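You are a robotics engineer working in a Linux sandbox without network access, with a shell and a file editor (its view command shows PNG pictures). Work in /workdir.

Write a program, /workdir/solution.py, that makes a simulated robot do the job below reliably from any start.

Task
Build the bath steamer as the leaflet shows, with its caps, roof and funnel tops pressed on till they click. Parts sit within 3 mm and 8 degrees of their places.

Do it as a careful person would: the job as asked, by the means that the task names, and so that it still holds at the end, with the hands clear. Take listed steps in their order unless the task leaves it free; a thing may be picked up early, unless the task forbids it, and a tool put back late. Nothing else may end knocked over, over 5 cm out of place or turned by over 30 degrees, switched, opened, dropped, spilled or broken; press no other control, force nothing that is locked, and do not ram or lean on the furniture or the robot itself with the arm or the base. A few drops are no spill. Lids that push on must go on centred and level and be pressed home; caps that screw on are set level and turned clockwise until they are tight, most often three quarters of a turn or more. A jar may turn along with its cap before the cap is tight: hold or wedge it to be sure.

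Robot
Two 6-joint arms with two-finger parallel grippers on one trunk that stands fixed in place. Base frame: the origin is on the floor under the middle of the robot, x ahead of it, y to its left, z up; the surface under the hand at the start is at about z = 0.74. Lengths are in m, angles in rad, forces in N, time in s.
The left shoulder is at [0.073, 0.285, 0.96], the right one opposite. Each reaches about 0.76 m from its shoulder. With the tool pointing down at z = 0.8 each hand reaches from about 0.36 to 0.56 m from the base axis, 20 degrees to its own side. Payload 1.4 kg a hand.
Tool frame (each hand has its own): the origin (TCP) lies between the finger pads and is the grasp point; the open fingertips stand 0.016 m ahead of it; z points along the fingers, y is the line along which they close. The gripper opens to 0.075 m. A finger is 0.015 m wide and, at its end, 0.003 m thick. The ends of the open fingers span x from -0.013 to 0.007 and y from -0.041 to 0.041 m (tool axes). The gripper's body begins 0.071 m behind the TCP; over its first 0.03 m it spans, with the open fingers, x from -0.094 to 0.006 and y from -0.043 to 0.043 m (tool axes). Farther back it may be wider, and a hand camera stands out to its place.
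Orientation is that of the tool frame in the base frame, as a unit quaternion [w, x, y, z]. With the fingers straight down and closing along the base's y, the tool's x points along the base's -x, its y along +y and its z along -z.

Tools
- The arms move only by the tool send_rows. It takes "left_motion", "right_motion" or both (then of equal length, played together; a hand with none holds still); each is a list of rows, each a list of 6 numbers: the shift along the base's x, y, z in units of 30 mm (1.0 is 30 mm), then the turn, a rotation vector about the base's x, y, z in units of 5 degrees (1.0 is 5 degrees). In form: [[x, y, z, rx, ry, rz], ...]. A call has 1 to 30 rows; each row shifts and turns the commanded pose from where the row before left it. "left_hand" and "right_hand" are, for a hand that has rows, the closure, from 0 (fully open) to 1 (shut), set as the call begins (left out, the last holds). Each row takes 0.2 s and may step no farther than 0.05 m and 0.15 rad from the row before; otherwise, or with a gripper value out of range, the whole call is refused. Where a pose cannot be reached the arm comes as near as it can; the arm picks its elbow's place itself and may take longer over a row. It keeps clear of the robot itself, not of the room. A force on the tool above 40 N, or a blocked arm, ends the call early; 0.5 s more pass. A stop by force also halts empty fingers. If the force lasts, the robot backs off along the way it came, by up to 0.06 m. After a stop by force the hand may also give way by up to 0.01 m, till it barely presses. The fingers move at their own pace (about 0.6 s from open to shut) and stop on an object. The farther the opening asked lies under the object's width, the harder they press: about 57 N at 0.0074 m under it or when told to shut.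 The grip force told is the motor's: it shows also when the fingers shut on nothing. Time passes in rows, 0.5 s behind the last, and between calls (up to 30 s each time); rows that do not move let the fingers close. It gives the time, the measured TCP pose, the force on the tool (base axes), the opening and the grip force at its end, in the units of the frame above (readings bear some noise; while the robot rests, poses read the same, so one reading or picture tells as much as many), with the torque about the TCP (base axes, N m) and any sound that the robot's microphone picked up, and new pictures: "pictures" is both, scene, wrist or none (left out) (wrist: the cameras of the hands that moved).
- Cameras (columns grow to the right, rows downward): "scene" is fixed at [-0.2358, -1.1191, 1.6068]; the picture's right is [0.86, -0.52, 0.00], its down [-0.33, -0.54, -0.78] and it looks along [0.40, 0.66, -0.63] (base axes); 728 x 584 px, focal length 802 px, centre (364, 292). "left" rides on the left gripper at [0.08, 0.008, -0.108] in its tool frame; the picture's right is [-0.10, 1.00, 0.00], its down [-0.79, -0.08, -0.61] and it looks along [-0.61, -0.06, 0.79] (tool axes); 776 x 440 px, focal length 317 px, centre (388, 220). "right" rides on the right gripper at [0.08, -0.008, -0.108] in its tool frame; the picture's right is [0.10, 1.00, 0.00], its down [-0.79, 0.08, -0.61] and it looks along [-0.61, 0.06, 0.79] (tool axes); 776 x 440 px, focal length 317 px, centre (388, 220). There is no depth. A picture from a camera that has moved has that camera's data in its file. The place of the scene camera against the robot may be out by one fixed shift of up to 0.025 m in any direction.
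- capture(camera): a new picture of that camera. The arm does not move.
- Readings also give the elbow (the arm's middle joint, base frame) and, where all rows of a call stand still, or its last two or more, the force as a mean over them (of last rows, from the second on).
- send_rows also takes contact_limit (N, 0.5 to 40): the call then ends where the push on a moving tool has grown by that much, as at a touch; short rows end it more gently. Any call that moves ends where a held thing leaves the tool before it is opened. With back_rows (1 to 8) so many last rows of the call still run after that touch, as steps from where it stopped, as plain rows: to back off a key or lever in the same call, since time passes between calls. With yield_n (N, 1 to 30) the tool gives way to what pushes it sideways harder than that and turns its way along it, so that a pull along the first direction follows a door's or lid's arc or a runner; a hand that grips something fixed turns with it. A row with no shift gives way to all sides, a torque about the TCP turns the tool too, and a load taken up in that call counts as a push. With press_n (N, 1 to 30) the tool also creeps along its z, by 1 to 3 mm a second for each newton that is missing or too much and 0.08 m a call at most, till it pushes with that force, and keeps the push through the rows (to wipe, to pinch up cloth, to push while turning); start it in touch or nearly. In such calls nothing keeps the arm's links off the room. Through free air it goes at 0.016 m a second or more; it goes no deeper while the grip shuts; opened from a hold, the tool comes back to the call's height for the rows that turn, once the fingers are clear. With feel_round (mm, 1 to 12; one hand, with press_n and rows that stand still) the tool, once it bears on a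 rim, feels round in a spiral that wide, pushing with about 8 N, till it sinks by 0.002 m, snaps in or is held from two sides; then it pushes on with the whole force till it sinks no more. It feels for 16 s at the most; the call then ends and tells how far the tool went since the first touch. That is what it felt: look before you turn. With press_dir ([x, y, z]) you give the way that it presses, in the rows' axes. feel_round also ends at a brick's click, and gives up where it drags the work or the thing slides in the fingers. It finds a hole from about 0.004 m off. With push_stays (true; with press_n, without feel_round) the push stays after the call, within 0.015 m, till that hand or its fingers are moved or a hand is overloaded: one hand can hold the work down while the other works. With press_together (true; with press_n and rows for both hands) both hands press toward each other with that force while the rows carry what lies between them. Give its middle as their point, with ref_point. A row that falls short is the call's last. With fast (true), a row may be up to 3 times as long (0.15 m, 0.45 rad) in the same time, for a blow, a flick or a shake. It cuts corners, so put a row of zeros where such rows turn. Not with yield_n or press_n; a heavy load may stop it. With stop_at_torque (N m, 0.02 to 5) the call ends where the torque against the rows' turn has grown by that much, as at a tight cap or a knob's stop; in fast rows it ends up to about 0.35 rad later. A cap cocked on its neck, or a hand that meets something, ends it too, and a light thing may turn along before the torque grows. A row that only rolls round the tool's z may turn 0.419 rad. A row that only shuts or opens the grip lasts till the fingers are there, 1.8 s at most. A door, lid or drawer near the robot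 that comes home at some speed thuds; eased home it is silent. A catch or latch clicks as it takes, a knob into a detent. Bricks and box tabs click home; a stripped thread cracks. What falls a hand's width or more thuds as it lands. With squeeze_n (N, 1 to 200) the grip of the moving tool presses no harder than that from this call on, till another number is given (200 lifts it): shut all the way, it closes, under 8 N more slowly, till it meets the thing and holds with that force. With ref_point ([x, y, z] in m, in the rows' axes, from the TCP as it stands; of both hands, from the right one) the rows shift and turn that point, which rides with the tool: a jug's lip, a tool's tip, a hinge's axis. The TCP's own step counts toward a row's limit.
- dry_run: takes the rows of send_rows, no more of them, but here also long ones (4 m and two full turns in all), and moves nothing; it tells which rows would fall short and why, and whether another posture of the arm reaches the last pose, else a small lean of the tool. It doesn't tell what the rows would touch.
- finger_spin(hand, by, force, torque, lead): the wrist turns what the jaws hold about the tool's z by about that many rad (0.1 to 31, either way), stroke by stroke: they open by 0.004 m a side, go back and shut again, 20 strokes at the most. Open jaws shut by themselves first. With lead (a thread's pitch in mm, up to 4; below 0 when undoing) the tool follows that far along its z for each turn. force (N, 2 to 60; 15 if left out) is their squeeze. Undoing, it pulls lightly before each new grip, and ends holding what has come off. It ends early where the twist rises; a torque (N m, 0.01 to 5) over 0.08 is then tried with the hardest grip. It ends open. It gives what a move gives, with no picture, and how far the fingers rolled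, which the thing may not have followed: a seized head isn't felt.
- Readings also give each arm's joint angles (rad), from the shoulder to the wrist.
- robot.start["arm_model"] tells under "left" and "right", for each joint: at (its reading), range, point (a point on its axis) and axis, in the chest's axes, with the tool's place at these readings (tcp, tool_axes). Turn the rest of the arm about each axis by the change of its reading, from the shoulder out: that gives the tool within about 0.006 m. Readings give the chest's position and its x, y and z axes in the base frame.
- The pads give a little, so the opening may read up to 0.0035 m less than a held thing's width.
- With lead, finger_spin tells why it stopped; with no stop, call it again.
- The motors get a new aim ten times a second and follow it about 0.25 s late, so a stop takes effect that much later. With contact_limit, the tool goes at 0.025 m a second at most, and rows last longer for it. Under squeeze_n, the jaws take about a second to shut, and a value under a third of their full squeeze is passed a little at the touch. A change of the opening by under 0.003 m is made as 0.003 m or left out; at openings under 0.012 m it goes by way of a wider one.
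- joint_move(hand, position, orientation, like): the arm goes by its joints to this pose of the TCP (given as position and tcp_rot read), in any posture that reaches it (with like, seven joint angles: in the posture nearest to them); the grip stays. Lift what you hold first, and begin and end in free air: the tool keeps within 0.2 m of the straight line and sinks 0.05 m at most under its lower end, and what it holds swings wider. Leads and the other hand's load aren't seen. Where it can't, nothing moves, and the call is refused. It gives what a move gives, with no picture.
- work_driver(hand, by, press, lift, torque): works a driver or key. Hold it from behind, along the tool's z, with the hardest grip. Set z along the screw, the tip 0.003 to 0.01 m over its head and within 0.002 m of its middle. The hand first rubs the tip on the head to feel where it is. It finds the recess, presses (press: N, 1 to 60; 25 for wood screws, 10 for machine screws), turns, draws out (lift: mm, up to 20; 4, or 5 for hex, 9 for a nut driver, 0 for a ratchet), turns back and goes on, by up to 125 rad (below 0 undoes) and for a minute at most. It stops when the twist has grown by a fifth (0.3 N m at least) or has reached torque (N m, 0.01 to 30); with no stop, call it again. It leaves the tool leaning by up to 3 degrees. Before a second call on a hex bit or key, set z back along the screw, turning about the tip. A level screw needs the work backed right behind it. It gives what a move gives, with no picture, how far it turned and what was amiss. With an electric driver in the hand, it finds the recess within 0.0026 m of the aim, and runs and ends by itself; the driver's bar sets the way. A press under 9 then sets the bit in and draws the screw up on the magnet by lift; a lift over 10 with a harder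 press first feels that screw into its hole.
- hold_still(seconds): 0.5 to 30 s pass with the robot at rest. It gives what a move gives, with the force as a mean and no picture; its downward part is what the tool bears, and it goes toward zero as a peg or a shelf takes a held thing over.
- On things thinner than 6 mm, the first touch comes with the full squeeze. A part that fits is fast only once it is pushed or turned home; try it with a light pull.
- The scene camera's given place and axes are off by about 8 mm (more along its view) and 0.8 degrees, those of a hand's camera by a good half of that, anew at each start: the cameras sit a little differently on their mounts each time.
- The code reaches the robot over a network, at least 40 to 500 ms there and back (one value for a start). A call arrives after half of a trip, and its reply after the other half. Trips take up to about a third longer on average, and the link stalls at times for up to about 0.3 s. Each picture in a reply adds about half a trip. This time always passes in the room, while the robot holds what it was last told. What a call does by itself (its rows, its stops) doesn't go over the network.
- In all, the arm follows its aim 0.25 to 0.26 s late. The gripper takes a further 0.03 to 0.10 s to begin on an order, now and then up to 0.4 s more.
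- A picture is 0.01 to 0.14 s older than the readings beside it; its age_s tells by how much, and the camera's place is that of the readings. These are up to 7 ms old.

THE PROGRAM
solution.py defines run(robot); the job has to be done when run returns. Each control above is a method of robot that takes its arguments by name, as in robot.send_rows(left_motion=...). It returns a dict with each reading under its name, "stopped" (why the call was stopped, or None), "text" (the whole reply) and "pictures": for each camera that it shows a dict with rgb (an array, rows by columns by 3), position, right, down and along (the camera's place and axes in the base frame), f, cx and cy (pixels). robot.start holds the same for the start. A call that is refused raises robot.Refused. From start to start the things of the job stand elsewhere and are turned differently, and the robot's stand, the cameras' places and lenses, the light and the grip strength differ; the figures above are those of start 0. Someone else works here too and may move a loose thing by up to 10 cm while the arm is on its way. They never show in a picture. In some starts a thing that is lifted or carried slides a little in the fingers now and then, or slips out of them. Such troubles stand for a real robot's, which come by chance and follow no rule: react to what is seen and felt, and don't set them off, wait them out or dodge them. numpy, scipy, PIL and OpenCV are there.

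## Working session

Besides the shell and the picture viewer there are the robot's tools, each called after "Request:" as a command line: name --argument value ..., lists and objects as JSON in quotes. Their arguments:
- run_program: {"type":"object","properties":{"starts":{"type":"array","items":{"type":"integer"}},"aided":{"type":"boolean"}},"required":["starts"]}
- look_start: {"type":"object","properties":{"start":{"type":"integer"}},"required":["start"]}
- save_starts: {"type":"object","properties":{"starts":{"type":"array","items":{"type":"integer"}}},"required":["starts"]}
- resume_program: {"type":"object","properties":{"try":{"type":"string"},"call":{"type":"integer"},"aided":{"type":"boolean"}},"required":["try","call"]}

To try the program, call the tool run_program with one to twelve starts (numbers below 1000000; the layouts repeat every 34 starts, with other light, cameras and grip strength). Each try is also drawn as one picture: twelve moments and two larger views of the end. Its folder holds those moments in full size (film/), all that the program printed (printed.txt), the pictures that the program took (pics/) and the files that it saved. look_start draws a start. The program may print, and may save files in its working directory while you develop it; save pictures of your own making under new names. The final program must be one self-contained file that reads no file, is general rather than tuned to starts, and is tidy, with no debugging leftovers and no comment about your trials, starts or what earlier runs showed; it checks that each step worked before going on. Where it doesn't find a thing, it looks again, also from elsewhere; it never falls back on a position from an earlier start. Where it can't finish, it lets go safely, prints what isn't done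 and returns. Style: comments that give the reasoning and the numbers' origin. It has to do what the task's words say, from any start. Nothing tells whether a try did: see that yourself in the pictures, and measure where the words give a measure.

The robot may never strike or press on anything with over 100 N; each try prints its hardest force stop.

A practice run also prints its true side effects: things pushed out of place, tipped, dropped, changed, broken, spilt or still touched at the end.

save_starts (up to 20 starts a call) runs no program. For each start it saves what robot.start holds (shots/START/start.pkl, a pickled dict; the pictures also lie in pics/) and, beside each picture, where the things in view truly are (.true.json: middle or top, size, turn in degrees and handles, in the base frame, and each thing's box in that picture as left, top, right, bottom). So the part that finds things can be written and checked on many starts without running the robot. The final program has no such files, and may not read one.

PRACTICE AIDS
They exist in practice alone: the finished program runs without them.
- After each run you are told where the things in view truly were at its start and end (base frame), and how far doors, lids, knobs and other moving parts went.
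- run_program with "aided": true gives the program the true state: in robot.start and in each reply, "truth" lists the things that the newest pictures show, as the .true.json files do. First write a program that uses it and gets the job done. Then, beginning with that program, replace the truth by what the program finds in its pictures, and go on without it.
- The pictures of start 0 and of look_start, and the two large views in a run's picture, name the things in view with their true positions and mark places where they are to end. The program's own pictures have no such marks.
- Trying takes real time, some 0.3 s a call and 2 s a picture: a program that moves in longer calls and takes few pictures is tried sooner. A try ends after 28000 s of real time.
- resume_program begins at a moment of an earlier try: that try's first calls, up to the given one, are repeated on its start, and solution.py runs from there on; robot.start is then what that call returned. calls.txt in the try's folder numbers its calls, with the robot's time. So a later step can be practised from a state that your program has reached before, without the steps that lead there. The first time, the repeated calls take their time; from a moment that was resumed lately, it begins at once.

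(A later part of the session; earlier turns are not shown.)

```bash
cd /workdir && cat src/d_world.py
```

```text
# ---------------------------------------------------------------- where things are

KIT = ("hull", "deck", "saloon", "wheel", "roof", "wheelhouse", "mast", "sailor", "captain", "lifebuoy",
       *2 * ("red ring", "blue ring", "white ring", "funnel top", "cap"))
# The table as a grid of 1 cm cells.
CELL, CORNER, GRID = 0.01, np.array([-0.2, -1.0]), (130, 180)
CELLS = box(*(CORNER[i] + CELL * np.arange(GRID[i]) for i in (0, 1)), [TABLE_Z])
FOUND, ABSENT = 0.5, 0.3       # share of its outline that a picture shows of a thing that is there, or isn't


def lever(arm):
    """Turns a rigid body's step at one point into its step at that point plus arm."""
    out = np.eye(6)
    out[:3, 3:] = np.cross(np.eye(3), arm).T
    return out


class Thing:
    def __init__(self, kind, slot):
        self.kind, self.solids, self.slot = kind, SHAPES[kind], slot
        self.frame = None      # None while it is not found or is in a hand
        self.seat = None       # its step in the leaflet, once it is on the steamer
        self.berth = None      # and then its pose in the hull's frame
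        self.last = None       # where it was when it went missing
        self.doubts = 0        # pictures in a row that should have shown it and didn't
        self.votes = 0.0       # for its lying this way round

    def __repr__(self):
        return self.kind


class World:
    """A Kalman filter over the poses of all things and the errors of both arms.

    An arm's readings are off by degrees, but repeatably so. Its 24 numbers are
    offsets of its joints, of its base and of its tool, which leave about 0.5 mm
    and 0.2 degrees unexplained, and that rest, which fades as the arm moves on.
    """
    ARM_SPREAD = np.r_[np.array([1.2, 1.2, 1.2, 2.0, 2.0, 3.0]) * DEG,
                       [8 * MM] * 3, [0.8 * DEG] * 3, [2.5 * MM] * 3, [0.3 * DEG] * 3,
                       [0.7 * MM] * 3, [0.2 * DEG] * 3]
    PIVOT = (0.27, 0.0, 0.0)       # from the shoulder to where the readings err least

    def __init__(self):
        self.slots = {"left": slice(0, 24), "right": slice(24, 48)}
        self.errors = {side: np.zeros(24) for side in SIDES}
        self.looked = {side: np.eye(4) for side in SIDES}
        self.things = [Thing(kind, slice(48 + 6 * i, 54 + 6 * i)) for i, kind in enumerate(KIT)]
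        self.hull = self.things[0]
        self.failed = []       # (side, tool pose) of tries that went wrong
        self.start_over()

    def start_over(self):
        """Keep the estimates but forget how sure they were."""
        self.spread = np.diag(np.r_[self.ARM_SPREAD, self.ARM_SPREAD, np.zeros(6 * len(KIT))] ** 2)
        self.bare = np.zeros(len(CELLS), bool)
        for thing in self.known():
            self.put(thing, thing.frame)

    def known(self, but=None):
        return [thing for thing in self.things if thing.frame is not None and thing is not but]

    def bodies(self, but=None):
        return [(thing.solids, thing.frame) for thing in self.known(but)]

    def steamer(self):
        return [thing for thing in self.known() if thing.seat or thing is self.hull]

    def offsets(self, side):
        """An arm's errors as joint angles, a pose before the arm and a pose behind it."""
        joints, base, own, rest = self.errors[side].reshape(4, 6)
        pivot = pose(shoulder(side) + self.PIVOT)
        return joints, nudged(pivot, base) @ inv(pivot), nudged(pose(), own + rest)

    def tool(self, side, read):
        """The true pose of a tool that reads so, and its slopes by the arm's errors."""
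        joints, before, behind = self.offsets(side)
        tool, places, axes = chain(side, joints_for(side, read) + joints)
        own = np.kron(np.eye(2), tool[:3, :3])
        return before @ tool @ behind, np.c_[np.c_[np.cross(axes, tool[:3, 3] - places), axes].T,
                                             lever(tool[:3, 3] - shoulder(side) - self.PIVOT), own, own]

    def joints(self, side, tools):
        """What the joints read when the tool truly has these poses."""
        joints, before, behind = self.offsets(side)
        return joints_for(side, inv(before) @ tools @ inv(behind)) - joints

    def leeway(self, side, tools):
        """How far, in rad, the tightest joint is from the end of its range, as read or in truth."""
        joints = np.array([self.joints(side, tools), joints_for(side, tools)])
        return np.minimum(joints - LOWEST, HIGHEST - joints).min((0, -1))

    def reading(self, side, tool):
        return chain(side, self.joints(side, tool))[0]

    def put(self, thing, frame):
        """Set a thing's pose anew, or with None take it off the map. The hull takes its parts along."""
        thing.frame, thing.doubts, thing.votes = frame, 0, 0.0
        self.spread[thing.slot] = self.spread[:, thing.slot] = 0
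        if frame is not None and thing.seat:
            follows = lever(frame[:3, 3] - self.hull.frame[:3, 3])
            self.spread[thing.slot] = follows @ self.spread[self.hull.slot]
            self.spread[:, thing.slot] = self.spread[:, self.hull.slot] @ follows.T
        if frame is not None:
            self.spread[thing.slot, thing.slot] += inv(freedom(thing))
        for part in self.things:
            if part.seat and thing is self.hull:
                self.put(part, None if frame is None else frame @ part.berth)

    def lose(self, thing):
        log("lost", thing)  #DEV
        thing.last = thing.frame
        self.put(thing, None)

    def loosen(self, things, prior):
        """Allow that these things have moved as one body."""
        ways = np.zeros((len(self.spread), 6))
        for thing in things:
            ways[thing.slot] = lever(thing.frame[:3, 3] - things[0].frame[:3, 3])
        self.spread += ways @ inv(prior) @ ways.T

    def arrive(self, side, read):
        step = gap(read, self.looked[side])
        kept = 0.97 * np.exp(-norm(step[:3]) / 0.15 - norm(step[3:]) / 0.5)
        rest = slice(self.slots[side].stop - 6, self.slots[side].stop)
        self.looked[side] = read
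        self.errors[side][-6:] *= kept
        self.spread[rest] *= kept
        self.spread[:, rest] *= kept
        self.distrust(side, np.sqrt(1 - kept ** 2))

    def distrust(self, side, times):
        rest = slice(self.slots[side].stop - 6, self.slots[side].stop)
        self.spread[rest, rest] += np.diag((times * self.ARM_SPREAD[-6:]) ** 2)

    def update(self, slopes, info, pull):
        """Take in a measurement of slopes @ state, given in information form."""
        shared = self.spread @ slopes.T
        # No fit is truer than the shapes are, about 0.15 mm.
        gain = shared @ inv(np.eye(6) + info @ (slopes @ shared + inv(belief(0.15, 0.1))))
        step = gain @ pull
        self.spread -= gain @ info @ shared.T
        self.spread = (self.spread + self.spread.T) / 2
        for side in SIDES:
            self.errors[side] += step[self.slots[side]]
        for thing in self.known():
            thing.frame = nudged(thing.frame, step[thing.slot])


def rests(kind):
    """The poses in which a part can lie on the table, its upright one first."""
    over, aside, along = rot((np.pi, 0, 0)), rot((np.pi / 2, 0, 0)), rot((0, np.pi / 2, 0))
    turns = {"deck": (), "hull": (), "wheel": (), "roof": (over,), "saloon": (aside,), "cap": (over, along),
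             "funnel top": (over, along), "wheelhouse": (over, along),
             "mast": [along @ rot(UP * roll * DEG) for roll in (-100, -60, -20, 20, 60, 100)]}.get(kind, (along,))
    corners = np.concatenate([solid.corners for solid in SHAPES[kind] if not solid.hollow])
    return [pose((0, 0, -(corners @ turn[2]).min()), turn) for turn in (np.eye(3), *turns)]


def freedom(thing):
    """What is known of a thing just from its being in its seat or on the table. The wheel and a lying mast also roll."""
    axle = thing.frame[:3, 1 if thing.kind == "wheel" else 2]
    rolls = thing.kind in ("wheel", "mast") and abs(axle[2]) < 0.5
    axes = np.c_[np.cross(axle, UP), axle, UP] if rolls else np.eye(3)
    shift, yaw = (0.6, 1 if thing.kind in ("wheel", "saloon", "deck") else 5) if thing.seat else ((30, 30, 0.3), 15)
    return belief(shift, (0.3, 8 if rolls else 0.3, yaw), axes)


class Look:
    """One picture from a hand, and what it tells about the world."""

    def __init__(self, world, side, picture, mount, opening):
        self.world, self.side, self.mount, self.opening = world, side, mount, opening
        axes = Rotation.from_matrix(np.c_[picture["right"], picture["down"], picture["along"]])
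        self.read = pose(picture["position"], axes.as_matrix()) @ inv(MOUNTS[side])
        world.arrive(side, self.read)
        self.view = View(picture, world.tool(side, self.read)[0] @ mount)
        self.load, self.seen = [], set()
        self.aim()

    def aim(self):
        self.tool, self.slopes = self.world.tool(self.side, self.read)
        self.view.frame = self.tool @ self.mount

    def others(self, thing=None):
        return (hand_bodies(self.side, self.opening, self.tool) + self.world.bodies(thing)
                + [(solids, self.tool @ place) for solids, place in self.load])

    def exposed(self, thing):
        """How much of a thing's outline (0 to 1) nothing should hide."""
        body = [(thing.solids, thing.frame)]
        corners = apply(thing.frame, np.concatenate([solid.corners for solid in thing.solids]))
        within = self.view.shows(self.view.project(corners), 4).mean()
        if not within or norm(self.view.local(thing.frame[:3, 3])) > 0.6:
            return 0.0
        alone, among = (self.view.outline(body, others, 5.0) for others in ([], self.others(thing)))
        return within * len(among[0]) / max(len(alone[0]), 8)

    def relation(self, thing):
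        """Slopes of a thing's pose against the camera by the filter's state."""
        slopes = np.zeros((6, len(self.world.spread)))
        slopes[:, thing.slot] = np.eye(6)
        slopes[:, self.world.slots[self.side]] = -lever(thing.frame[:3, 3] - self.tool[:3, 3]) @ self.slopes
        return slopes

    def match(self, thing, span=0, reaches=(5, 3, 2)):
        """Fit a thing near where it is believed to be; gives the fit and its pull."""
        slopes = self.relation(thing)
        prior = inv(slopes @ self.world.spread @ slopes.T + inv(belief((3, 3, 0.3), (0.3, 0.3, 3))))
        fit = self.view.fit([(thing.solids, np.eye(4))], thing.frame, self.others(thing), prior, span, reaches)
        return fit, (fit.info + prior) @ gap(fit.frame, thing.frame)

    def accept(self, thing, fit, pull):
        slopes = self.relation(thing)
        step = gap(fit.frame, thing.frame)
        if step @ inv(slopes @ self.world.spread @ slopes.T + inv(belief(0.4, (0.5, 0.5, 30)))) @ step > 16:
            # Four spreads off: the thing has been shifted, or the arm errs more than usual here.
            self.world.loosen(self.world.steamer() if thing is self.world.hull else [thing], 10 * freedom(thing))
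            self.world.distrust(self.side, norm(step[:3]) / (2 * MM))
            log("shifted", thing, step * K6)  #DEV
        self.world.update(slopes, fit.info, pull)
        self.seen.add(thing)
        thing.doubts = 0
        self.aim()

    def tell_ends(self, deck, frame):
        """Only holes and studs tell the deck's ends apart, so every picture gets a vote."""
        turn = upright(2 * deck.solids[0].centre[0], 0, np.pi, 0)
        others = self.others(deck) + [(deck.solids[:1], frame)]
        deck.votes += np.subtract(*(self.view.support([(deck.solids[1:], f)], others) for f in (frame, frame @ turn)))
        log("deck votes", deck.votes)  #DEV
        if deck.votes < 0:
            deck.frame, deck.votes = deck.frame @ turn, -deck.votes

    def follow(self):
        """Measure every known thing that is in view."""
        for thing in self.world.known():
            exposed = self.exposed(thing)
            if exposed < (0.08 if thing.kind in ("hull", "deck", "saloon") else 0.4):
                continue
            fit, pull = self.match(thing)
            if fit.share < 0.7:
                fit, pull = max((fit, pull), self.match(thing, 24, (8, 5, 3, 2)), key=lambda m: m[0].share)
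            note(self, thing, fit, exposed)  #DEV
            if fit.share > FOUND:
                self.accept(thing, fit, pull)
                if thing.kind == "deck" and not thing.seat:
                    self.tell_ends(thing, fit.frame)
            elif (fit.share < ABSENT and fit.support < 0 and norm(self.view.local(thing.frame[:3, 3])) < 0.42
                  and exposed > (0.2 if thing is self.world.hull else 0.65)):
                thing.doubts += 1
        pixels = self.view.project(CELLS)
        shown = np.flatnonzero(self.view.shows(pixels) & (norm(self.view.local(CELLS), axis=1) < 0.75))
        table = cv2.erode(cv2.blur(self.view.colours[..., TABLE], (3, 3)), np.ones((3, 3)))
        self.world.bare[shown] |= table[tuple(pixels[shown, ::-1].round().astype(int).T)] > 0.7

    def silhouette(self, bodies):
        mask = np.zeros(self.view.size[::-1], np.uint8)
        for solids, frame in bodies:
            for solid in solids:
                corners = apply(frame, solid.corners)
                if self.view.local(corners)[:, 2].min() > 5 * MM:
                    cv2.fillConvexPoly(mask, cv2.convexHull(self.view.project(corners).round().astype(np.int32)), 1)
        return mask

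    def guesses(self, kind, free, fallen):
        """Poses in which a part would make one of the patches of its main colour, best first."""
        view, colour = self.view, SHAPES[kind][0].colour
        corners = np.concatenate([solid.corners for solid in SHAPES[kind] if solid.colour == colour])
        middle = (corners.min(0) + corners.max(0)) / 2
        mask = cv2.morphologyEx(np.uint8(view.colours[..., colour] > 0.5) * free, cv2.MORPH_OPEN, np.ones((3, 3)))
        mask = cv2.morphologyEx(mask, cv2.MORPH_CLOSE, np.ones((15, 15) if kind == "lifebuoy" else (5, 5)))
        found = []
        for contour in cv2.findContours(mask, cv2.RETR_LIST, cv2.CHAIN_APPROX_SIMPLE)[0]:
            patch = cv2.convexHull(contour).astype(np.float32)
            area, centre = moments(patch)
            local = view.local(view.ground(centre, TABLE_Z + 0.015)[0])
            width = np.sqrt(area) * local[2] / view.f
            if area < 60 or norm(local) > 0.55 or not 0.1 < width / np.ptp(corners, axis=0).max() < 1.6:
                continue
            for number, rest in enumerate(rests(kind)[:None if fallen else 1]):
                tries = []
                level = TABLE_Z + apply(rest, middle)[2]
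                for yaw in np.arange(0, 1 if kind in ROUND and abs(rest[2, 2]) > 0.9 else 360, 10) * DEG:
                    frame = upright(*view.ground(centre, level)[0, :2], yaw) @ rest
                    for _ in range(3):
                        shape = cv2.convexHull(view.project(apply(frame, corners)).astype(np.float32))
                        own, own_centre = moments(shape)
                        frame = shifted(frame, np.subtract(*view.ground([centre, own_centre], level)))
                    both = cv2.intersectConvexConvex(patch, shape)[0]
                    tries.append((both / (area + own - both), frame))
                found += [(*t, number) for t in peaks(tries)[:4]]
        return sorted(found, key=lambda t: -t[0])[:8]

    def guesses_near(self, thing, free):
        """Poses near its last one in which a long thing, seen from above, covers most of its
        colour and least of the table's. This also finds one that is half hidden."""
        solids = [solid for solid in thing.solids if solid.colour == thing.solids[0].colour]
        low, high = np.percentile(np.concatenate([solid.corners for solid in solids]), (0, 100), 0)
        cell = (high - low).max() / 60
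        steps = np.arange(-0.12 - 40 * cell, 0.12 + 40 * cell, cell)
        found = []
        for number, rest in enumerate(rests(thing.kind)):
            level = TABLE_Z + apply(rest, solids[0].centre)[2]
            spots = box(*(thing.last[i, 3] + steps for i in (0, 1)), [level]).reshape(len(steps), -1, 3)
            own, table = (cv2.remap(self.view.colours[..., colour] * free, self.view.project(spots).astype(np.float32),
                                    None, cv2.INTER_LINEAR) for colour in (solids[0].colour, TABLE))
            tries = []
            for yaw in np.arange(0, 360, 5) * DEG:
                frame = upright(0, 0, yaw) @ rest
                frame[:2, 3] -= apply(frame, (low + high) / 2)[:2]
                plan = np.zeros((81, 81), np.float32)
                for solid in solids:
                    corners = apply(frame, solid.corners)[:, 1::-1] / cell + 40
                    cv2.fillConvexPoly(plan, cv2.convexHull(corners.round().astype(np.int32)), 1)
                rim = cv2.dilate(plan, np.ones((9, 9))) - plan
                right, bare, spilt = (cv2.filter2D(*pair, borderType=cv2.BORDER_CONSTANT) / plan.sum()
                                      for pair in ((own, -1, plan), (table, -1, plan), (own, -1, rim)))
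                at = np.unravel_index((right - bare - spilt).argmax(), own.shape)
                tries.append((right[at] / (right + bare + spilt + 0.1)[at], shifted(frame, spots[at] * (1, 1, 0))))
            found += [(*t, number) for t in peaks(tries)[:2]]
        return found

    def discover(self, wanted, fallen, least):
        """Look for missing things in whatever the known ones don't explain."""
        for thing in wanted:
            free = 1 - cv2.dilate(self.silhouette(self.others()), np.ones((5, 5)))
            tries, guesses = [], self.guesses(thing.kind, free, fallen)
            if thing.last is not None and thing.kind in ("hull", "deck", "saloon", "mast"):
                guesses += self.guesses_near(thing, free)
            for overlap, frame, rest in guesses:
                self.world.put(thing, frame)
                fit, pull = self.match(thing, 0, (10, 6, 3, 2))
                if fit.share * overlap ** 0.5 > least:       # an upright part is likelier than a fallen one
                    tries.append((fit.support * fit.share * overlap * (0.8 if rest else 1), frame, fit, pull))
                note(self, thing, fit, -overlap)  #DEV
                self.world.put(thing, None)
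            if tries:
                _, frame, fit, pull = max(tries, key=lambda t: t[0])
                self.world.put(thing, frame)
                thing.last = None
                log("found", thing, fit.share, frame[:3, 3] * 1e3, frame[2, 2])  #DEV
                self.accept(thing, fit, pull)


def peaks(tries):
    """Of (overlap, pose) pairs round a full turn, those that overlap well and better than their neighbours."""
    return sorted((t for i, t in enumerate(tries) if max(tries[i - 1][0], tries[(i + 1) % len(tries)][0], 0.55) <= t[0]),
                  key=lambda t: -t[0])


def moments(polygon):
    """Area and centre of a polygon."""
    m = cv2.moments(polygon)
    return m["m00"], np.array([m["m10"], m["m01"]]) / (m["m00"] + 1e-9)
```

```bash
cd /workdir && cat src/e_plan.py
```

```text
# ---------------------------------------------------------------- the leaflet's steps

# parent: what the part sits on; at: where, in mm; entry: how far above that it
# is just clear of its pin or socket; click: whether it is a push fit.
Seat = collections.namedtuple("Seat", "kind parent at entry click", defaults=(False,))
MIDSHIPS, UPPER_DECK, RING = sum(PINS) / 2, MAIN_DECK + 30 + 9, 16


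def on_pin(kind, x, z, click=False):
    return Seat(kind, "hull", (x, 0, z), PIN_TOP - z, click)


STEPS = [
    Seat("wheel", "hull", (POST_X, 0, 40), 15.7),
    *(Seat("cap", "hull", (POST_X, y, POST_TOP - 6), 6, True) for y in (POST_Y, -POST_Y)),
    on_pin("saloon", MIDSHIPS, MAIN_DECK),
    on_pin("deck", MIDSHIPS, MAIN_DECK + 30),
    *(on_pin(colour + " ring", x, UPPER_DECK + level * RING)
      for level, colours in enumerate((("red", "blue"), ("white", "white"), ("blue", "red")))
      for colour, x in zip(colours, PINS)),
    *(on_pin("funnel top", x, UPPER_DECK + 3 * RING, True) for x in PINS),
    Seat("wheelhouse", "deck", (FORE_STUD[0], 0, 8.6), FORE_STUD[2] - 8.6),
    Seat("roof", "wheelhouse", (0, 0, 27.7), 6.6, True),
    Seat("mast", "hull", (*SOCKETS[0], MAIN_DECK), SOCKET_TOP - MAIN_DECK),
    Seat("lifebuoy", "deck", (AFT_STUD[0], 0, 8.6), AFT_STUD[2] - 8.6),
    Seat("sailor", "hull", (*SOCKETS[1], MAIN_DECK), SOCKET_TOP - MAIN_DECK),
    Seat("captain", "hull", (*SOCKETS[2], MAIN_DECK), SOCKET_TOP - MAIN_DECK)]


# ---------------------------------------------------------------- ways to hold things

Grip = collections.namedtuple("Grip", "frame width cost")       # frame: the tool's, in the part's
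HEEL = np.array([4.8, 0.0, 15.6]) * MM      # the fingertips' corner that is lowest when they tilt forward
TILTS = np.array([0, 8, 15, 22, 28, 34, 40, 45, 50, 54, 58, 63, -8, -16, -26, -36, -42]) * DEG
# Round parts: diameter, height of the fingertips over the foot, and how unwelcome
# that hold is. The tips stay 2 mm over the table and 3 mm over a socket's rim.
WAISTS = {"roof": [(41.8, 2, 0)], "wheelhouse": [(36, 8, 0), (36, 16, 0.5)], "lifebuoy": [(31.4, 1.5, 0)],
          "funnel top": [(28.8, 6, 0)], "cap": [(22.6, 2, 0), (22.6, 4.5, 1)],
          "mast": [(19.6, 13, 0), (19.6, 17, 0.3), (6.4, 35, 1)],
          **{kind: [(19.4, 12, 0), (19.4, 17, 0.5), (18.8, 33, 2)] for kind in ("sailor", "captain")},
          **{colour + " ring": [(24.6, 3, 0), (24.6, 8, 1)] for colour in ("red", "blue", "white")}}


def pinch(point, heading, tilt):
    """The tool with its lowest corner at a point's height and the upright line
    through that point well within the pads, whose tips are 11 mm wide."""
    tool = hand_pose(point, heading, tilt)
    back = 5.5 * MM * np.clip(1 - tilt / (60 * DEG), 0, 1) * np.array([np.cos(heading), np.sin(heading), 0])
    return shifted(tool, UP * 11 * MM * max(-np.sin(tilt), 0) - back - tool[:3, :3] @ HEEL)


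def turns(count, axis=UP):
    return np.array([pose(rotation=rot(np.multiply(axis, 2 * np.pi * k / count))) for k in range(count)])


@functools.lru_cache(None)
def grips(kind):
    if kind == "wheel":     # by its side discs with the tips 2 mm clear of the hub, or else across the paddles
        return [Grip(hand_pose((-0.7 * MM, 0, 22 * MM), 0, 0), 44.2 * MM, 0)] + [
            Grip(pinch((0, -8 * MM * np.sin(tilt), -14 * MM), np.pi / 2, tilt), 51.6 * MM, 1.5) for tilt in TILTS]
    if kind in ("saloon", "deck"):      # the saloon high up, or the pins would meet the palm
        width, height = (52, 17) if kind == "saloon" else (57.8, 2)
        return [Grip(pinch(np.array([x, 0, height]) * MM, heading, tilt), width * MM, (x / 45) ** 2)
                for x in (0, -25, 25, -50, 50, -70, 70) for tilt in TILTS
                for heading in ((0,) if kind == "saloon" else (0, np.pi))]
    every = [Grip(pinch(UP * height * MM, heading, tilt), width * MM, cost) for width, height, cost in WAISTS[kind]
             for tilt in TILTS for heading in np.arange(0, 360 if kind == "mast" else 1, 15) * DEG]
    return [grip for grip in every if way_out(kind, grip.frame, grip.width) is not None]


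def way_out(kind, tool, width):
    """The step along the slot that opened fingers need, while they rise from a grip, to get past
    the mast's pennant; None if no step will do. All is in the part's frame."""
    if kind != "mast":
        return np.zeros(3)
    aloft = cloud(kind)[cloud(kind)[:, 2] > 70 * MM]
    heights = np.arange(0, 0.09, 6 * MM)[:, None, None]
    for step in np.outer((0, -0.025, 0.025), np.cross(tool[:3, 1], UP)):
        swept = (aloft - UP * heights - step * np.minimum(heights / HOVER, 1)).reshape(-1, 3)
        if all(distance(hand_bodies(side, opening, tool), points) > min(opening / 2 - 3.5 * MM, 4 * MM)
               for side in SIDES for opening, points in ((width, aloft), (width + LOOSE, swept), (width + WIDE, swept))):
            return step
    return None


@functools.lru_cache(None)
def likenesses(kind):
    """The turns that leave a part looking the same."""
    if kind == "wheel":
        return (turns(2)[:, None] @ turns(60, (0, 1, 0))).reshape(-1, 4, 4)
    return turns(36 if kind in ROUND else 2 if kind == "saloon" else 1)


def alike(kind, frame, near):
    """The frame, turned in the ways that don't matter for this kind to be nearest to another."""
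    def spun(start, axis):
        twist = Rotation.from_matrix((inv(start) @ near)[:3, :3]).as_quat()
        return start @ pose(rotation=rot(np.eye(3)[axis] * 2 * np.arctan2(twist[axis], twist[3])))

    if kind in ROUND:
        return spun(frame, 2)
    frames = [spun(f, 1) for f in frame @ turns(2)] if kind == "wheel" else frame @ likenesses(kind)
    return min(frames, key=lambda f: norm(gap(f, near)[3:]))


@functools.lru_cache(None)
def cloud(kind):
    """Points 3 to 4 mm apart on a part's edges and upper faces."""
    solids = [solid for solid in SHAPES[kind] if not solid.hollow]
    points = [np.linspace(*ends, 4) for solid in solids for ends in solid.edges]
    for solid in solids:
        low, high = solid.corners.min(0), solid.corners.max(0)
        top = box(*(np.arange(low[i], high[i], 4 * MM) for i in (0, 1)), [high[2]])
        points.append(top[(top @ solid.planes[:, :3].T + solid.planes[:, 3]).max(1) < 1e-5])
    points = np.concatenate(points)
    return points[np.unique((points / (2 * MM)).round(), axis=0, return_index=True)[1]]


@functools.lru_cache(None)
def hindrance(kind):
    """The points of a part that a hand must miss. It comes from above, so it can't get
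    under the pennant; and the mast, which is easily pushed awry, gets 3 mm more."""
    if kind != "mast":
        return cloud(kind)
    return np.r_[cloud(kind), box(range(-36, 7, 3), (-3, 3), range(10, 101, 5)) * MM,
                 lathe([(6.2, z) for z in range(30, 101, 5)], sides=8) * MM]


def distance(bodies, points, far=0.03):
    """How near the bodies come to the points; below 0 if they overlap."""
    for solids, frame in bodies:
        local = apply(inv(frame), points)
        for solid in solids:
            near = local[np.einsum("ij,ij->i", *2 * [local - solid.centre]) < (solid.radius + max(far, 0)) ** 2]
            far = (near @ solid.planes[:, :3].T + solid.planes[:, 3]).max(1).min(initial=far)
    return far


# ---------------------------------------------------------------- planning

def polar(side, swing, radius, twist=0.0, tilt=0.0, z=0.97):
    """A tool pose by its bearing and distance from the shoulder; angles in degrees."""
    x, y = shoulder(side)[:2] + radius * np.array([np.cos(swing * DEG), np.sin(swing * DEG)])
    return hand_pose((x, y, z), (swing + twist) * DEG, tilt * DEG)


# An idle arm waits drawn in; the left one can't swing out, as a wall is there.
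PARKED = {"left": polar("left", 0, 0.15), "right": polar("right", -60, 0.19)}
Plan = collections.namedtuple("Plan", "cost side grip pick place")
NO_PLAN = Plan(np.inf, *[None] * 4)
WIDE, LOOSE = 14 * MM, 5 * MM       # how much wider than a part the fingers take it, and let it go
HOVER = 45 * MM                     # how far the hand comes straight down and goes straight up


def cell_of(points):
    return tuple(((points[..., :2] - CORNER) / CELL).round().astype(int).clip(0, np.subtract(GRID, 1)).T)


class Room:
    """What a hand has to keep clear of; things in 'gone' are left out."""

    def __init__(self, world, gone=()):
        self.world = world
        clouds = {thing: apply(thing.frame, hindrance(thing.kind)) for thing in world.known()}
        self.points = np.concatenate([np.zeros((0, 3))] + [clouds[thing] for thing in clouds if thing not in gone])
        table = cv2.morphologyEx(np.uint8(world.bare.reshape(GRID)), cv2.MORPH_OPEN, np.ones((3, 3)))
        for points in clouds.values():
            table[cell_of(points)] = 1
        table = cv2.morphologyEx(table, cv2.MORPH_CLOSE, np.ones((13, 13)))
        # Where no table was seen, there is the wall on the left and, ahead, the
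        # leaflet, which leans back by 23 degrees and is 0.28 m high.
        x, y = CELLS[:, :2].T.reshape(2, *GRID)
        beyond = (table == 0) & (x > 0.53)
        self.heights = TABLE_Z + np.minimum(CELL * np.cumsum(beyond, 0) / np.tan(23 * DEG), 0.29) * beyond
        self.heights[y > y[table > 0].max(initial=0.42)] = 2.0
        table[cell_of(self.points)] = 0
        for thing in world.things:      # one that has gone astray may be anywhere within 10 cm
            if thing.frame is None and thing.last is not None:
                points, away = apply(thing.last, cloud(thing.kind)), np.ones(GRID, np.uint8)
                away[cell_of(points)] = 0
                near = CELL * cv2.distanceTransform(away, cv2.DIST_L2, 5) < 0.11
                self.heights[near] = self.heights[near].clip(TABLE_Z + np.ptp(points[:, 2]) + 0.04)
                table[near] = 0
        self.free = CELL * cv2.distanceTransform(table, cv2.DIST_L2, 5)     # to the nearest thing or edge

    def clearance(self, side, tool, opening, load=()):
        """How far the hand and its load are from other things; -1 if they meet the room or the robot."""
        read, places, axes = chain(side, self.world.joints(side, tool))
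        # The fifth joint's motor juts out ahead of the wrist.
        motor = apply(tool @ inv(read), places[4] + 0.07 * SIDES[side] * axes[4]) + box(*[(-0.03, 0.03)] * 3)
        bodies = hand_bodies(side, min(opening, 0.075), tool)
        corners = np.concatenate([apply(frame, s.corners) for solids, frame in bodies for s in solids] + [motor])
        floor = self.heights[cell_of(corners)] + np.where(norm(corners - tool[:3, 3], axis=1) > 0.05, 2 * MM, -3 * MM)
        # The robot keeps the hands out of a box round its shelf, going by its readings.
        x, y, z = apply(read @ inv(tool), corners).T
        idle = PARKED["left" if side == "right" else "right"] @ pose((-0.03, 0, 0))
        by_idle = (abs(apply(inv(idle), corners)[:, :2]) < (0.14, 0.08)).all(1) & (z > idle[2, 3] - 0.04)
        if ((corners[:, 2] < floor) | by_idle | ((x < 0.168) & (abs(y) < 0.47) & (z < 0.862))).any():
            return -1.0
        bodies += [(solids, tool @ place) for solids, place in load]
        return distance(bodies, self.points[(abs(self.points - tool[:3, 3]) < 0.2).all(1)])

    def strains(self, side, tools, rise):
        """The cost of each tool pose to the arm, there and that much higher; infinite out of reach."""
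        higher = tools.copy()
        higher[..., 2, 3] += rise
        room = self.world.leeway(side, np.array([tools, higher])).min(0)
        tilt = np.arctan2(-tools[..., 2, 0], -tools[..., 2, 2]) / DEG
        # The more the hand tilts, the flatter its camera looks and the less it tells of depth.
        cost = 5 * (0.3 - room).clip(0) + ((tilt - 5) / 30) ** 2
        return np.where((room > 0.01) & (abs(tools[..., 2, 1]) < 0.12) & (abs(tilt) < 66), cost, np.inf)

    def spare(self, kind, frame):
        """How much bare table there would be round a part."""
        return self.free[cell_of(apply(frame, cloud(kind)[::1 + len(cloud(kind)) // 300]))].min()

    def spots(self, kind, rest):
        """Poses in which a part can be set down with room round it."""
        level = kind in ROUND and abs(rest[2, 2]) > 0.9
        places = box(np.arange(0.26, 0.62, 0.05), np.arange(-0.65, 0.36, 0.05), [0])[:, :2]
        places = sorted(places, key=lambda p: -min(self.free[cell_of(p)], 0.1) + 0.05 * abs(p[0] - 0.4))
        frames = [upright(*place, yaw) @ rest for place in places
                  for yaw in np.arange(0, 1 if level else 180 if kind in ("saloon", "wheel") else 360, 30) * DEG]
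        return [frame for frame in frames if self.spare(kind, frame) > 0.025]


def crowding(clear):
    """The cost of a hand's coming that near to other things."""
    return (max(8 * MM - clear, 0) / (4 * MM)) ** 2 if clear > 0.5 * MM else np.inf


class Stances:
    """The tool poses that hold a part in one pose, by arm, grip and likeness.
    Nearness to other things is slow to find, so it is added to a pose's cost
    only when that pose is the cheapest so far."""

    def __init__(self, room, kind, frame, holds, extra=WIDE, rise=0.0):
        self.room, self.holds, self.extra, self.frame = room, holds, extra, frame
        self.tools = (frame @ likenesses(kind))[None] @ np.array([grip.frame for grip in holds])[:, None]
        self.costs = np.array([room.strains(side, self.tools, max(rise, HOVER)) for side in SIDES])
        self.costs += np.array([grip.cost for grip in holds])[:, None] / 2
        for side, tool in room.world.failed:
            again = (norm(self.tools[..., :3, 3] - tool[:3, 3], axis=-1) < 0.03) & (
                norm(self.tools[..., :3, :3] - tool[:3, :3], axis=(-2, -1)) < 0.4)
            self.costs[list(SIDES).index(side)] += 3 * again
        self.least, self.checked = self.costs.min(2), set()

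    def best(self, key):
        return self.tools[key[1], self.costs[key].argmin()]

    def sure(self, key):
        """Whether the cheapest pose for this arm and grip has its full cost; if not, it gets it."""
        index = (*key, self.costs[key].argmin())
        if index in self.checked:
            return True
        self.checked.add(index)
        clear = self.room.clearance(list(SIDES)[key[0]], self.best(key), self.holds[key[1]].width + self.extra)
        self.costs[index] += crowding(clear)
        self.least[key] = self.costs[key].min()
        return False


def cheapest(first, middles, last=None):
    """The best way to carry a part from first to one of the middles, counting
    the way on from there to last. Without first, it only takes hold of the middle."""
    if not middles:
        return NO_PLAN
    least = np.array([middle.least for middle in middles])
    while True:
        legs = [least + end.least for end in (first, last) if end] or [least]
        totals = sum(leg.min((1, 2)) for leg in legs)
        n = totals.argmin()
        if totals[n] == np.inf:
            return NO_PLAN
        keys = [np.unravel_index(leg[n].argmin(), leg.shape[1:]) for leg in legs]
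        if (all(end.sure(key) for end, key in zip((first, last), keys) if end)
                and all(middles[n].sure(key) for key in keys)):
            side, grip = keys[0]
            return Plan(totals[n], list(SIDES)[side], middles[n].holds[grip],
                        (first or middles[n]).best(keys[0]), middles[n].best(keys[0]))
        least[n] = middles[n].least


def parent_of(world, seat):
    return world.things[KIT.index(seat.parent)]


def seat_pose(world, seat):
    return parent_of(world, seat).frame @ pose(np.array(seat.at) * MM)


def seat_stances(room, seat):
    return Stances(room, seat.kind, seat_pose(room.world, seat), grips(seat.kind), LOOSE, (seat.entry + 12) * MM)


def berth_of(seat):
    """A seat's pose in the hull's frame."""
    below = [berth_of(other) for other in STEPS if other.kind == seat.parent]
    return (below[0] if below else np.eye(4)) @ pose(np.array(seat.at) * MM)


@functools.lru_cache(None)
def openings(seat):
    """Tool poses in the hull's frame that fill a seat past all that is built by then, and their costs."""
    berth = berth_of(seat)
    built = np.concatenate([cloud("hull")] + [apply(berth_of(other), hindrance(other.kind))
                                              for other in STEPS[:STEPS.index(seat)]])
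    built = built[built[:, 2] > berth[2, 3] + 10 * MM]
    ways = [(tool, grip.cost / 2 + crowding(distance(hand_bodies("right", grip.width + LOOSE, tool), built)))
            for grip in grips(seat.kind) for tool in berth @ likenesses(seat.kind) @ grip.frame]
    return tuple(map(np.array, zip(*(way for way in ways if way[1] < 4))))


def hardship(room, hull, seat):
    """How hard a seat will be to reach with the hull in this pose."""
    tools, costs = openings(seat)
    strains = [room.strains(side, hull @ tools, max((seat.entry + 12) * MM, HOVER)) for side in SIDES]
    return (strains + costs - costs.min()).min(initial=12)


def carrying(world, thing, seat):
    """The best next move with a loose part, and whether that puts it in its seat.
    Otherwise it is set down where either arm gets a better hold of it, or stood up."""
    room, kind, holds = Room(world, [thing]), thing.kind, grips(thing.kind)
    first, last = Stances(room, kind, thing.frame, holds), seat_stances(room, seat)
    direct = cheapest(first, [last])
    if direct.cost < 3.5:
        return direct, True
    for rest in rests(kind):
        stops = [Stances(room, kind, frame, holds) for frame in room.spots(kind, rest)]
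        relay = cheapest(first, stops, last)
        if relay.cost < np.inf or direct.cost < np.inf or thing.frame[2, 2] > 0.9 or not stops:
            break
        if rest[2, 2] > 0.9:       # a part on its head is first laid on its side
            last = min(stops, key=lambda stop: -room.spare(kind, stop.frame))
    return (direct, True) if direct.cost < relay.cost + 1.5 else (relay._replace(cost=relay.cost + 1.5), False)


def handles(world, thing):
    """Holds for sliding a thing over the table. The steamer is gripped by an empty
    socket or by its wheel; on a loose part the fingertips just press, 40 mm apart."""
    tilts, headings = TILTS[:11], np.arange(0, 360, 15) * DEG
    if thing is world.hull:
        taken = [other.seat.at[:2] for other in world.steamer() if other.seat]
        holds = [Grip(pinch(np.array([*socket, MAIN_DECK + 2]) * MM, heading, tilt), 27.4 * MM, 1)
                 for socket in SOCKETS if socket not in taken for heading in headings for tilt in tilts]
        if STEPS[0].at[:2] in taken:
            wheel = grips("wheel")[0]
            holds += [wheel._replace(frame=pose(np.array(STEPS[0].at) * MM) @ turn @ wheel.frame)
                      for turn in likenesses("wheel")]
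        return holds
    top = {"saloon": 29.4, "deck": 8.6}.get(thing.kind, cloud(thing.kind)[:, 2].max() / MM) + 4
    along = {"saloon": (0, -50, 50), "deck": (0, -25, 25)}.get(thing.kind, (0,))
    return [Grip(pinch(np.array([x, 0, top]) * MM, heading, tilt), (40 * MM if len(along) > 1 else 16 * MM) - WIDE, 0)
            for x in along for heading in headings for tilt in tilts]


def sliding(world, thing, trouble):
    """The best way to slide a thing over free table so as to lessen trouble(room, its pose)."""
    group = world.steamer() if thing is world.hull else [thing]
    room, holds, start = Room(world, group), handles(world, thing), thing.frame
    first, moves = Stances(Room(world), "hull", start, holds), []
    for x, y, turn in box(np.arange(-0.15, 0.04, 0.03), np.arange(-0.09, 0.1, 0.03), np.arange(-28, 29, 14) * DEG):
        step = np.array([x, y, 0, 0, 0, turn])
        spare = [min(room.spare(part.kind, nudged(start, step * share) @ inv(start) @ part.frame)
                     for part in group if part.kind in (thing.kind, "wheel")) for share in np.linspace(0, 1, 9)]
        if min(spare) >= np.clip(spare[0], CELL, 2 * CELL):
            effort = 8 * np.hypot(x, y) + abs(turn) + 50 * max(0.04 - spare[-1], 0)
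            moves.append((trouble(room, nudged(start, step)) + effort, nudged(start, step)))
    best = NO_PLAN
    for cost, end in sorted(moves, key=lambda move: move[0]):
        if cost < best.cost:
            plan = cheapest(first, [Stances(room, "hull", end, holds)])
            best = min(best, plan._replace(cost=cost + 0.3 * plan.cost), key=lambda plan: plan.cost)
    return best


def towing(world, seats):
    """How to slide the steamer nearer, if one of the next seats is hard to reach and that helps."""
    def trouble(room, hull):
        return sum(max(hardship(room, hull, seat) - 1.5, 0) for seat in seats if "ring" not in seat.kind)

    room, hull = Room(world), world.hull.frame
    if max(hardship(room, hull, seat) for seat in seats[:4]) < 4:
        return NO_PLAN
    plan = sliding(world, world.hull, trouble)
    log("TOW", seats[0].kind, float(trouble(room, hull)), float(plan.cost), tilts_of(plan))  #DEV
    return plan if plan.cost < trouble(room, hull) - 1 else NO_PLAN


def fetching(world, thing):
    """How to drag a part that no grip reaches to where one does."""
    return sliding(world, thing, lambda room, frame: Stances(room, thing.kind, frame, grips(thing.kind)).least.min())


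def clearing(world, wanted, stances_in):
    """A loose part that keeps the hand from the wanted one or from its seat, and how to set it aside.
    stances_in(room) gives the blocked Stances."""
    place = stances_in(Room(world)).frame[:3, 3]
    near = {thing: norm(thing.frame[:3, 3] - place) for thing in world.known(wanted) if thing not in world.steamer()}
    for thing in sorted(near, key=near.get):
        if near[thing] < 0.22 and cheapest(None, [stances_in(Room(world, [wanted, thing]))]).cost < np.inf:
            room, holds = Room(world, [thing]), grips(thing.kind)
            spots = [frame for frame in room.spots(thing.kind, rests(thing.kind)[0]) if norm(frame[:3, 3] - place) > 0.2]
            plan = cheapest(Stances(room, thing.kind, thing.frame, holds),
                            [Stances(room, thing.kind, frame, holds) for frame in spots])
            if plan.cost < np.inf:
                return thing, plan
    return None, NO_PLAN
```

```bash
cd /workdir && cat src/f_arm.py src/y_dev.py build.py ed.py lg.sh
```

```text
# ---------------------------------------------------------------- moving

class Trouble(Exception):
    """A step didn't go as meant; the job looks again and has another go."""


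class Moved(Trouble):
    """Something isn't where the plan took it to be."""


class Arm:
    """One arm. Poses named 'tool' are true ones; 'read' and 'command' are as the motors have them."""

    def __init__(self, robot, world, side):
        self.robot, self.world, self.side = robot, world, side
        self.mount = MOUNTS[side]
        self.held = self.hold = None       # the thing in the fingers, and its pose in the tool's frame
        self.width = 0.0                   # the opening with which it was taken
        self.trim = np.zeros(6)            # added to the aim to make up for friction and give
        self.clicks = 0
        self.note(robot.start)
        self.aim = self.command = self.read

    def note(self, reply):
        self.reply = reply
        turn = Rotation.from_quat(np.roll(reply[self.side + "_tcp_rot"], -1))
        self.read = pose(reply[self.side + "_position"], turn.as_matrix())
        self.opening = reply[self.side + "_grip_width"]
        self.force = np.array(reply[self.side + "_force"])
        self.picture = (reply.get("pictures") or {}).get(self.side)

    @property
    def tool(self):
        return self.world.tool(self.side, self.read)[0]

    @property
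    def load(self):
        return [(self.held.solids, self.hold)] if self.held else []

    def send(self, commands, opening=None, **options):
        """Play commanded poses, one a row."""
        if opening is not None:
            options[self.side + "_hand"] = float(np.clip(1 - opening / OPEN, 0, 1))
        rows = np.array([gap(b, a) for a, b in zip([self.command] + commands, commands)])
        options[self.side + "_motion"] = (rows / np.repeat((30 * MM, 5 * DEG), 3)).tolist()
        self.note(self.robot.send_rows(**options))
        self.clicks += any(sound in str(self.reply.get("heard")) for sound in ("snap", "click"))
        # After a stop or a row that fell short, the robot's next row starts from where it got to.
        stopped, short = self.reply["stopped"], "out of reach" in self.reply["text"]
        self.command = self.read if stopped or short else commands[-1]
        self.trim *= not (stopped or short)
        self.aim = nudged(self.command, -self.trim)
        sent(self, commands, options)  #DEV
        if self.held and self.opening < 0.6 * self.width:
            self.held.last, dropped, self.held = self.tool @ self.hold, self.held, None
            raise Trouble(f"the {dropped} slipped out of the fingers")
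        if stopped or norm(gap(self.command, commands[-1])[:3]) > 0.02:
            raise Trouble(f"the {self.side} arm stopped: {stopped or 'out of reach'}")

    def play(self, way, pace=0.04, pictures="none", **options):
        """Follow a list of readings in rows of at most pace (m) and 0.13 rad."""
        # A picture is older than the readings beside it, so the arm first comes to rest.
        way = [nudged(read, self.trim) for read in way + way[-1:] * 2 * (pictures != "none")]
        while way:
            commands = [self.command]
            while way and len(commands) <= 30:
                step = gap(way[0], commands[-1])
                count = 1 + int(max(norm(step[:3]) / pace, norm(step[3:]) / 0.13))
                commands.append(way.pop(0) if count == 1 else nudged(commands[-1], step / count))
            self.send(commands[1:], pictures="none" if way else pictures, **options)

    def move(self, tool, pace=0.02, **options):
        """Go straight to a pose."""
        self.play([self.world.reading(self.side, tool)], pace, **options)

    def steer(self, tool, level=0.6, height=0.0, turn=0.0, pace=0.01):
        """Move, and trim the next command by the given shares of the miss. What counts,
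        and is returned, is by how much the held thing or else the fingertips miss."""
        self.move(tool, pace)
        point = pose(self.hold[:3, 3] if self.held else HEEL)
        miss, most = gap(self.tool @ point, tool @ point), np.repeat((20 * MM, 9 * DEG), 3)
        self.trim = (self.trim - miss * (level, level, height, turn, turn, turn)).clip(-most, most)
        return miss[:3]

    def settle(self, tool, within, tries=6):
        """Steer to a pose until the miss is within bounds; three times as much is a failure."""
        for _ in range(tries):
            miss = abs(self.steer(tool, height=0.6)) / within
            if miss.max() < 1 or abs(self.trim[:3]).max() > 12 * MM:
                break
        if miss.max() > 3:
            raise Trouble(f"the {self.side} hand doesn't get to its aim")

    def fingers(self, opening, **options):
        self.send([self.command] * 2, opening, **options)

    def raised(self, tool, height):
        """The pose that much higher, leaned outward as far as the wrist then needs."""
        axis = np.cross(tool[:3, 3] - shoulder(self.side), UP)
        tools = np.array([nudged(tool, np.r_[UP * height, axis / norm(axis) * lean * DEG])
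                          for lean in (*range(0, 46, 2), *range(-2, -20, -2))])
        return tools[np.minimum(self.world.leeway(self.side, tools), min(height, 0.05)).argmax()]

    def route(self, goal, opening):
        """Poses that lead to the goal: straight up as far as needed, across by the joints, and straight down."""
        world, side, room, start = self.world, self.side, Room(self.world), self.tool

        def climb(tool, level):
            height = max(level - tool[2, 3], 0)
            return [tool] + [self.raised(tool, h) for h in np.linspace(0, height, 1 + int(np.ceil(height / 0.025)))[1:]]

        def across(a, b):
            ends = world.joints(side, np.array([a, b]))
            count = 3 + int(max(norm(gap(b, a)[:3]) / 0.03, np.ptp(ends, axis=0).max() / 0.11))
            return [world.tool(side, chain(side, joints)[0])[0] for joints in np.linspace(*ends, count)[1:-1]]

        def risk(way):
            """By how much a way lacks 2 cm of clearance; right over its ends less will do."""
            aside = [min(norm(gap(tool, end) * (1, 1, 0, 0.1, 0.1, 0.1)) for end in (start, goal)) for tool in way]
            clear = np.array([room.clearance(side, tool, opening, self.load) for tool in way])
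            return (np.minimum(0.02, 0.5 * np.array(aside)) - clear).clip(0).sum() + 0.1 * (clear < 0).sum()

        ways = []
        levels = np.arange(max(start[2, 3], goal[2, 3]) - 0.06, 1.02, 0.03)
        for drawn_in, level in itertools.product((False, True), [min(start[2, 3], goal[2, 3]) + 0.02, *levels]):
            up, down = climb(start, level), climb(goal, level)
            stops = [up[-1], down[-1]]
            if drawn_in:       # round the leaflet, and away from the wall while the hand turns
                joints = world.joints(side, np.array(stops))
                joints[:, 0], joints[:, 1:5] = np.minimum(joints[:, 0].mean(), 0.5), (0.15, 1.6, 1.25, np.pi / 2)
                joints[:, 0] = joints[:, 0].clip(0.35 if side == "left" else -1)
                stops[1:1] = [chain(side, q)[0] for q in joints]
            middle = [tool for a, b in itertools.pairwise(stops) for tool in across(a, b)]
            # Each corner is given twice, as the lagging arm would cut it.
            ways.append((risk(middle), up[1:] + up[1:][-1:] + middle + down[1:][-1:] + down[::-1]))
            if ways[-1][0] < 0.002:
                break
        worst, way = min(ways, key=lambda way: way[0])
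        if worst > 0.02 or drawn_in: log("poor route", CALLS[0], float(worst), len(ways))  #DEV
        return way

    def travel(self, goal, opening=None, **options):
        way = self.route(goal, max(self.opening, opening or 0))
        self.trim[:] = 0
        self.play([self.world.reading(self.side, tool) for tool in way], 0.045, opening=opening, **options)
        # Friction leaves the arm up to 3 mm and 0.6 degrees off. More means that
        # something is in the way or, without a push, that the robot has cut a command short.
        miss, slack = gap(self.read, self.command), np.repeat((3 * MM, 0.6 * DEG), 3)
        if norm(miss / slack) > 3: log("  ! off", CALLS[0], miss * K6, self.force)  #DEV
        if norm(miss[:3]) > 8 * MM and norm(self.force) > 10:
            raise Trouble(f"the {self.side} hand has met something")
        self.aim = self.command = nudged(self.command, miss - miss.clip(-slack, slack))

    def rise(self, height, aside=0.0, **options):
        """Go up from where the hand is, which also ends any push downward."""
        start = self.world.tool(self.side, self.aim)[0]
        start[2, 3] = self.tool[2, 3]
        start = shifted(start, aside)
        self.move(self.raised(start, height) if self.world.leeway(self.side, shifted(start, UP * height)) < -0.03
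                  else shifted(start, UP * height), 0.012, **options)

    def view(self):
        """The newest picture, with the held thing measured in it."""
        picture = self.picture or self.robot.capture(camera=self.side)["pictures"][self.side]
        self.picture = None
        look = Look(self.world, self.side, picture, self.mount, self.opening)
        if self.held:
            self.measure_hold(look)
        return look

    def measure_hold(self, look):
        """The pads fix a thing across the fingers, but along them it can slide and swivel."""
        part = look.tool @ self.hold      # nor do they set how a round body is turned about its axis
        axis = part[:3, 1 if self.held.kind == "wheel" else 2] * (5 * DEG if self.held.kind in ("wheel", "mast") else 0)
        spin = np.r_[np.cross(axis, apply(look.tool, HEEL) - part[:3, 3]), axis]
        body, fits = [(self.held.solids, inv(pose(HEEL)) @ self.hold)], []
        for slack, span, reaches in ((1, 0, (5, 3, 2)), (4, 24, (10, 6, 4, 3, 2))):
            prior = belief((1.5 * slack, 0.5, 0.7 * slack), (0.5, 0.7 * slack ** 2, 0.5), look.tool[:3, :3])
            prior = inv(inv(prior) + np.outer(spin, spin))
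            fits.append(look.view.fit(body, look.tool @ pose(HEEL), look.others(), prior, span, reaches))
            if fits[-1].share > 0.7:
                break
        fit = fits[-1] if fits[-1].share > fits[0].share + 0.12 else fits[0]
        note(look, self.held, fit, 1)  #DEV
        log("  hold", fit.share, gap(inv(look.tool) @ fit.frame, pose(HEEL)) * K6)  #DEV
        if fit.share > FOUND:
            self.hold = inv(look.tool) @ fit.frame @ body[0][1]
            look.seen.add(self.held)
        look.load = self.load

    def find_mount(self, shots):
        """The camera sits some mm off its given place; the fingers' outline tells by how much."""
        frame, prior, span = np.eye(4), belief(4, 0.3), 30
        for picture, opening in shots:
            view = Look(self.world, self.side, picture, self.mount, opening).view
            view.frame = MOUNTS[self.side]
            fit = view.fit(hand_bodies(self.side, opening), frame, [], prior, span, (14, 10, 6, 4, 3, 2)[0 if span else 3:])
            frame, prior, span = fit.frame, prior + fit.info, 0
        self.mount = inv(frame) @ MOUNTS[self.side]

import pickle, time
K6=np.r_[[1e3]*3,[57.3]*3]
np.set_printoptions(precision=1,suppress=True,linewidth=200)
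CALLS=[0]; SENT=[]; LOGS=[]; NPIC=[0]; QUIET=[False]
def log(*a):
    s=' '.join(('%.2f'%x if isinstance(x,float) else str(x)) for x in a)
    if QUIET[0]:
        with open('log.txt','a') as f: f.write(s+'\n')
    else: print(s)
def note(look,thing,fit,x):
    if hasattr(look.view,'last'): look.__dict__.setdefault('notes',[]).append((thing.kind,fit,x,look.view.last))
def sent(arm,batch,options):
    r=arm.reply
    SENT.append(dict(side=arm.side,cmd=batch[-1],read=arm.read,F=arm.force,T=r[arm.side+'_torque'],w=arm.opening,text=r['text'],n=CALLS[0],opt={k:v for k,v in options.items() if 'motion' not in k}))
    extra={k:v for k,v in r.items() if not k.startswith(('left','right','chest')) and k not in('text','pictures','clock','truth','stops so far') and not k.startswith('stopped') and v}
    if 'out of reach' in r['text']: log('  !',CALLS[0],[l for l in r['text'].split('\n') if 'out of reach' in l][0][55:250])
    if extra: log('  !',CALLS[0],extra)
def drawlook(look,s=2):
    im=cv2.resize(look.view.rgb[:,:,::-1].clip(0,255).astype('u1'),None,fx=s,fy=s,interpolation=cv2.INTER_CUBIC)
    for kind,fit,x,last in getattr(look,'notes',[]):
        if x<0 and fit.share<.4: continue
        for a,b,su,m in zip(*last[:4]):
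            cv2.circle(im,tuple(((a+.5)*s).astype(int).tolist()),1,(0,255,0) if su>.2 and abs(m)<1 else (0,0,255) if su>.2 else (255,0,255),-1)
    im=im[::-1,::-1].copy()
    for kind,fit,x,last in getattr(look,'notes',[]):
        if x>0 or fit.share>.4: cv2.putText(im,'%s %.2f'%(kind,fit.share),tuple(((look.view.size-last[0].max(0))*s).astype(int).tolist()),0,.5,(255,255,255),1)
    return im
def shown(look):
    cv2.imwrite('l%04d.jpg'%CALLS[0],drawlook(look))
    bad=['%s:%.2f'%(a,f.share) for a,f,x,_ in getattr(look,'notes',[]) if x>0 and f.share<.55]
    if bad: log('  look',CALLS[0],*bad)
class Counted:
    def __init__(s,r): s.r=r; s.start=r.start; s.Refused=r.Refused
    def __getattr__(s,k):
        def f(**a):
            out=getattr(s.r,k)(**a); CALLS[0]+=1; return out
        return f
def tilts_of(p): return [round(np.arctan2(-T[2,0],-T[2,2])/DEG) for T in (p.pick,p.place)] if p.cost<np.inf else ''
def state(job):
    w=job.world
    return dict(errors=w.errors,spread=w.spread,bare=w.bare,looked=w.looked,failed=w.failed,things=[(t.frame,None if t.seat is None else [s is t.seat for s in STEPS].index(True),t.last,t.berth,t.votes) for t in w.things],
      arms={s:(a.mount,a.command,a.trim,a.hold,a.width,a.held and w.things.index(a.held)) for s,a in job.arms.items()},busy=job.arm.side,calls=CALLS[0])
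def checkpoint(job):
    pickle.dump(state(job),open('c%04d.pkl'%CALLS[0],'wb'))
    if CALLS[0]>LIMIT[0]: raise SystemExit
def restore(w,c,job=None):
    w.errors,w.spread,w.bare,w.looked,w.failed=c['errors'],c['spread'],c['bare'],c['looked'],c['failed']
    for t,(f,s,l,b,v) in zip(w.things,c['things']): t.frame,t.seat,t.last,t.berth,t.votes=f,None if s is None else STEPS[s],l,b,v
    if job:
        for s,a in job.arms.items():
            a.mount,a.command,a.trim,a.hold,a.width,h=c['arms'][s]; a.picture=None; a.held=h and w.things[h]
        job.arm=job.arms[c['busy']]; CALLS[0]=c['calls']
RESUME=None
LIMIT=[1200]
_run=run
def run(robot):
    QUIET[0]=True; t=time.time()
    if RESUME:
        import base64,zlib
        Job.survey=lambda job:restore(job.world,pickle.loads(zlib.decompress(base64.b64decode(RESUME))),job)
    try: _run(Counted(robot))
    except SystemExit: print('limit')
    finally:
        pickle.dump(SENT,open('sent.pkl','wb')); log('real',time.time()-t,'cpu',time.process_time(),'calls',CALLS[0])
import glob,sys,re
# usage: build.py [final | extra.py]
arg=sys.argv[1] if len(sys.argv)>1 else None
s=''.join(open(f).read() for f in sorted(glob.glob('/workdir/src/[a-x]_*.py')))
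if arg=='final': s=''.join(l for l in s.splitlines(True) if '#DEV' not in l)
else:
    s+=open('/workdir/src/y_dev.py').read()
    if arg: s+=open(arg).read()
compile(s,'solution.py','exec')
open('/workdir/solution.py','w').write(s); print(len(s.splitlines()),'lines')
def sub(f,*pairs):
    f='/workdir/src/'+[x for x in __import__('os').listdir('/workdir/src') if x.startswith(f+'_')][0]
    s=open(f).read()
    for a,b in zip(pairs[::2],pairs[1::2]):
        if isinstance(a,tuple):
            assert s.count(a[0])==1,(s.count(a[0]),a)
            i=s.index(a[0]); j=s.index(a[1],i+1) if a[1] else len(s); s=s[:i]+b+s[j:]
        else:
            assert s.count(a)==1,(s.count(a),a); s=s.replace(a,b)
    open(f,'w').write(s)
for d in "$@"; do echo "== $d"; sed -n '/^missing/,$p' $d/log.txt > /tmp/l.txt; [ -s /tmp/l.txt ] || cp $d/log.txt /tmp/l.txt; grep -v -E "^  (h|p|at|width|hold|sits|look) |deck votes|snap|stops so far|^shifted" /tmp/l.txt | awk '/ True call /{last=$0; next} {if(last) print last; last=""; print}' | cut -c1-170 | head -${N:-40}; done
```

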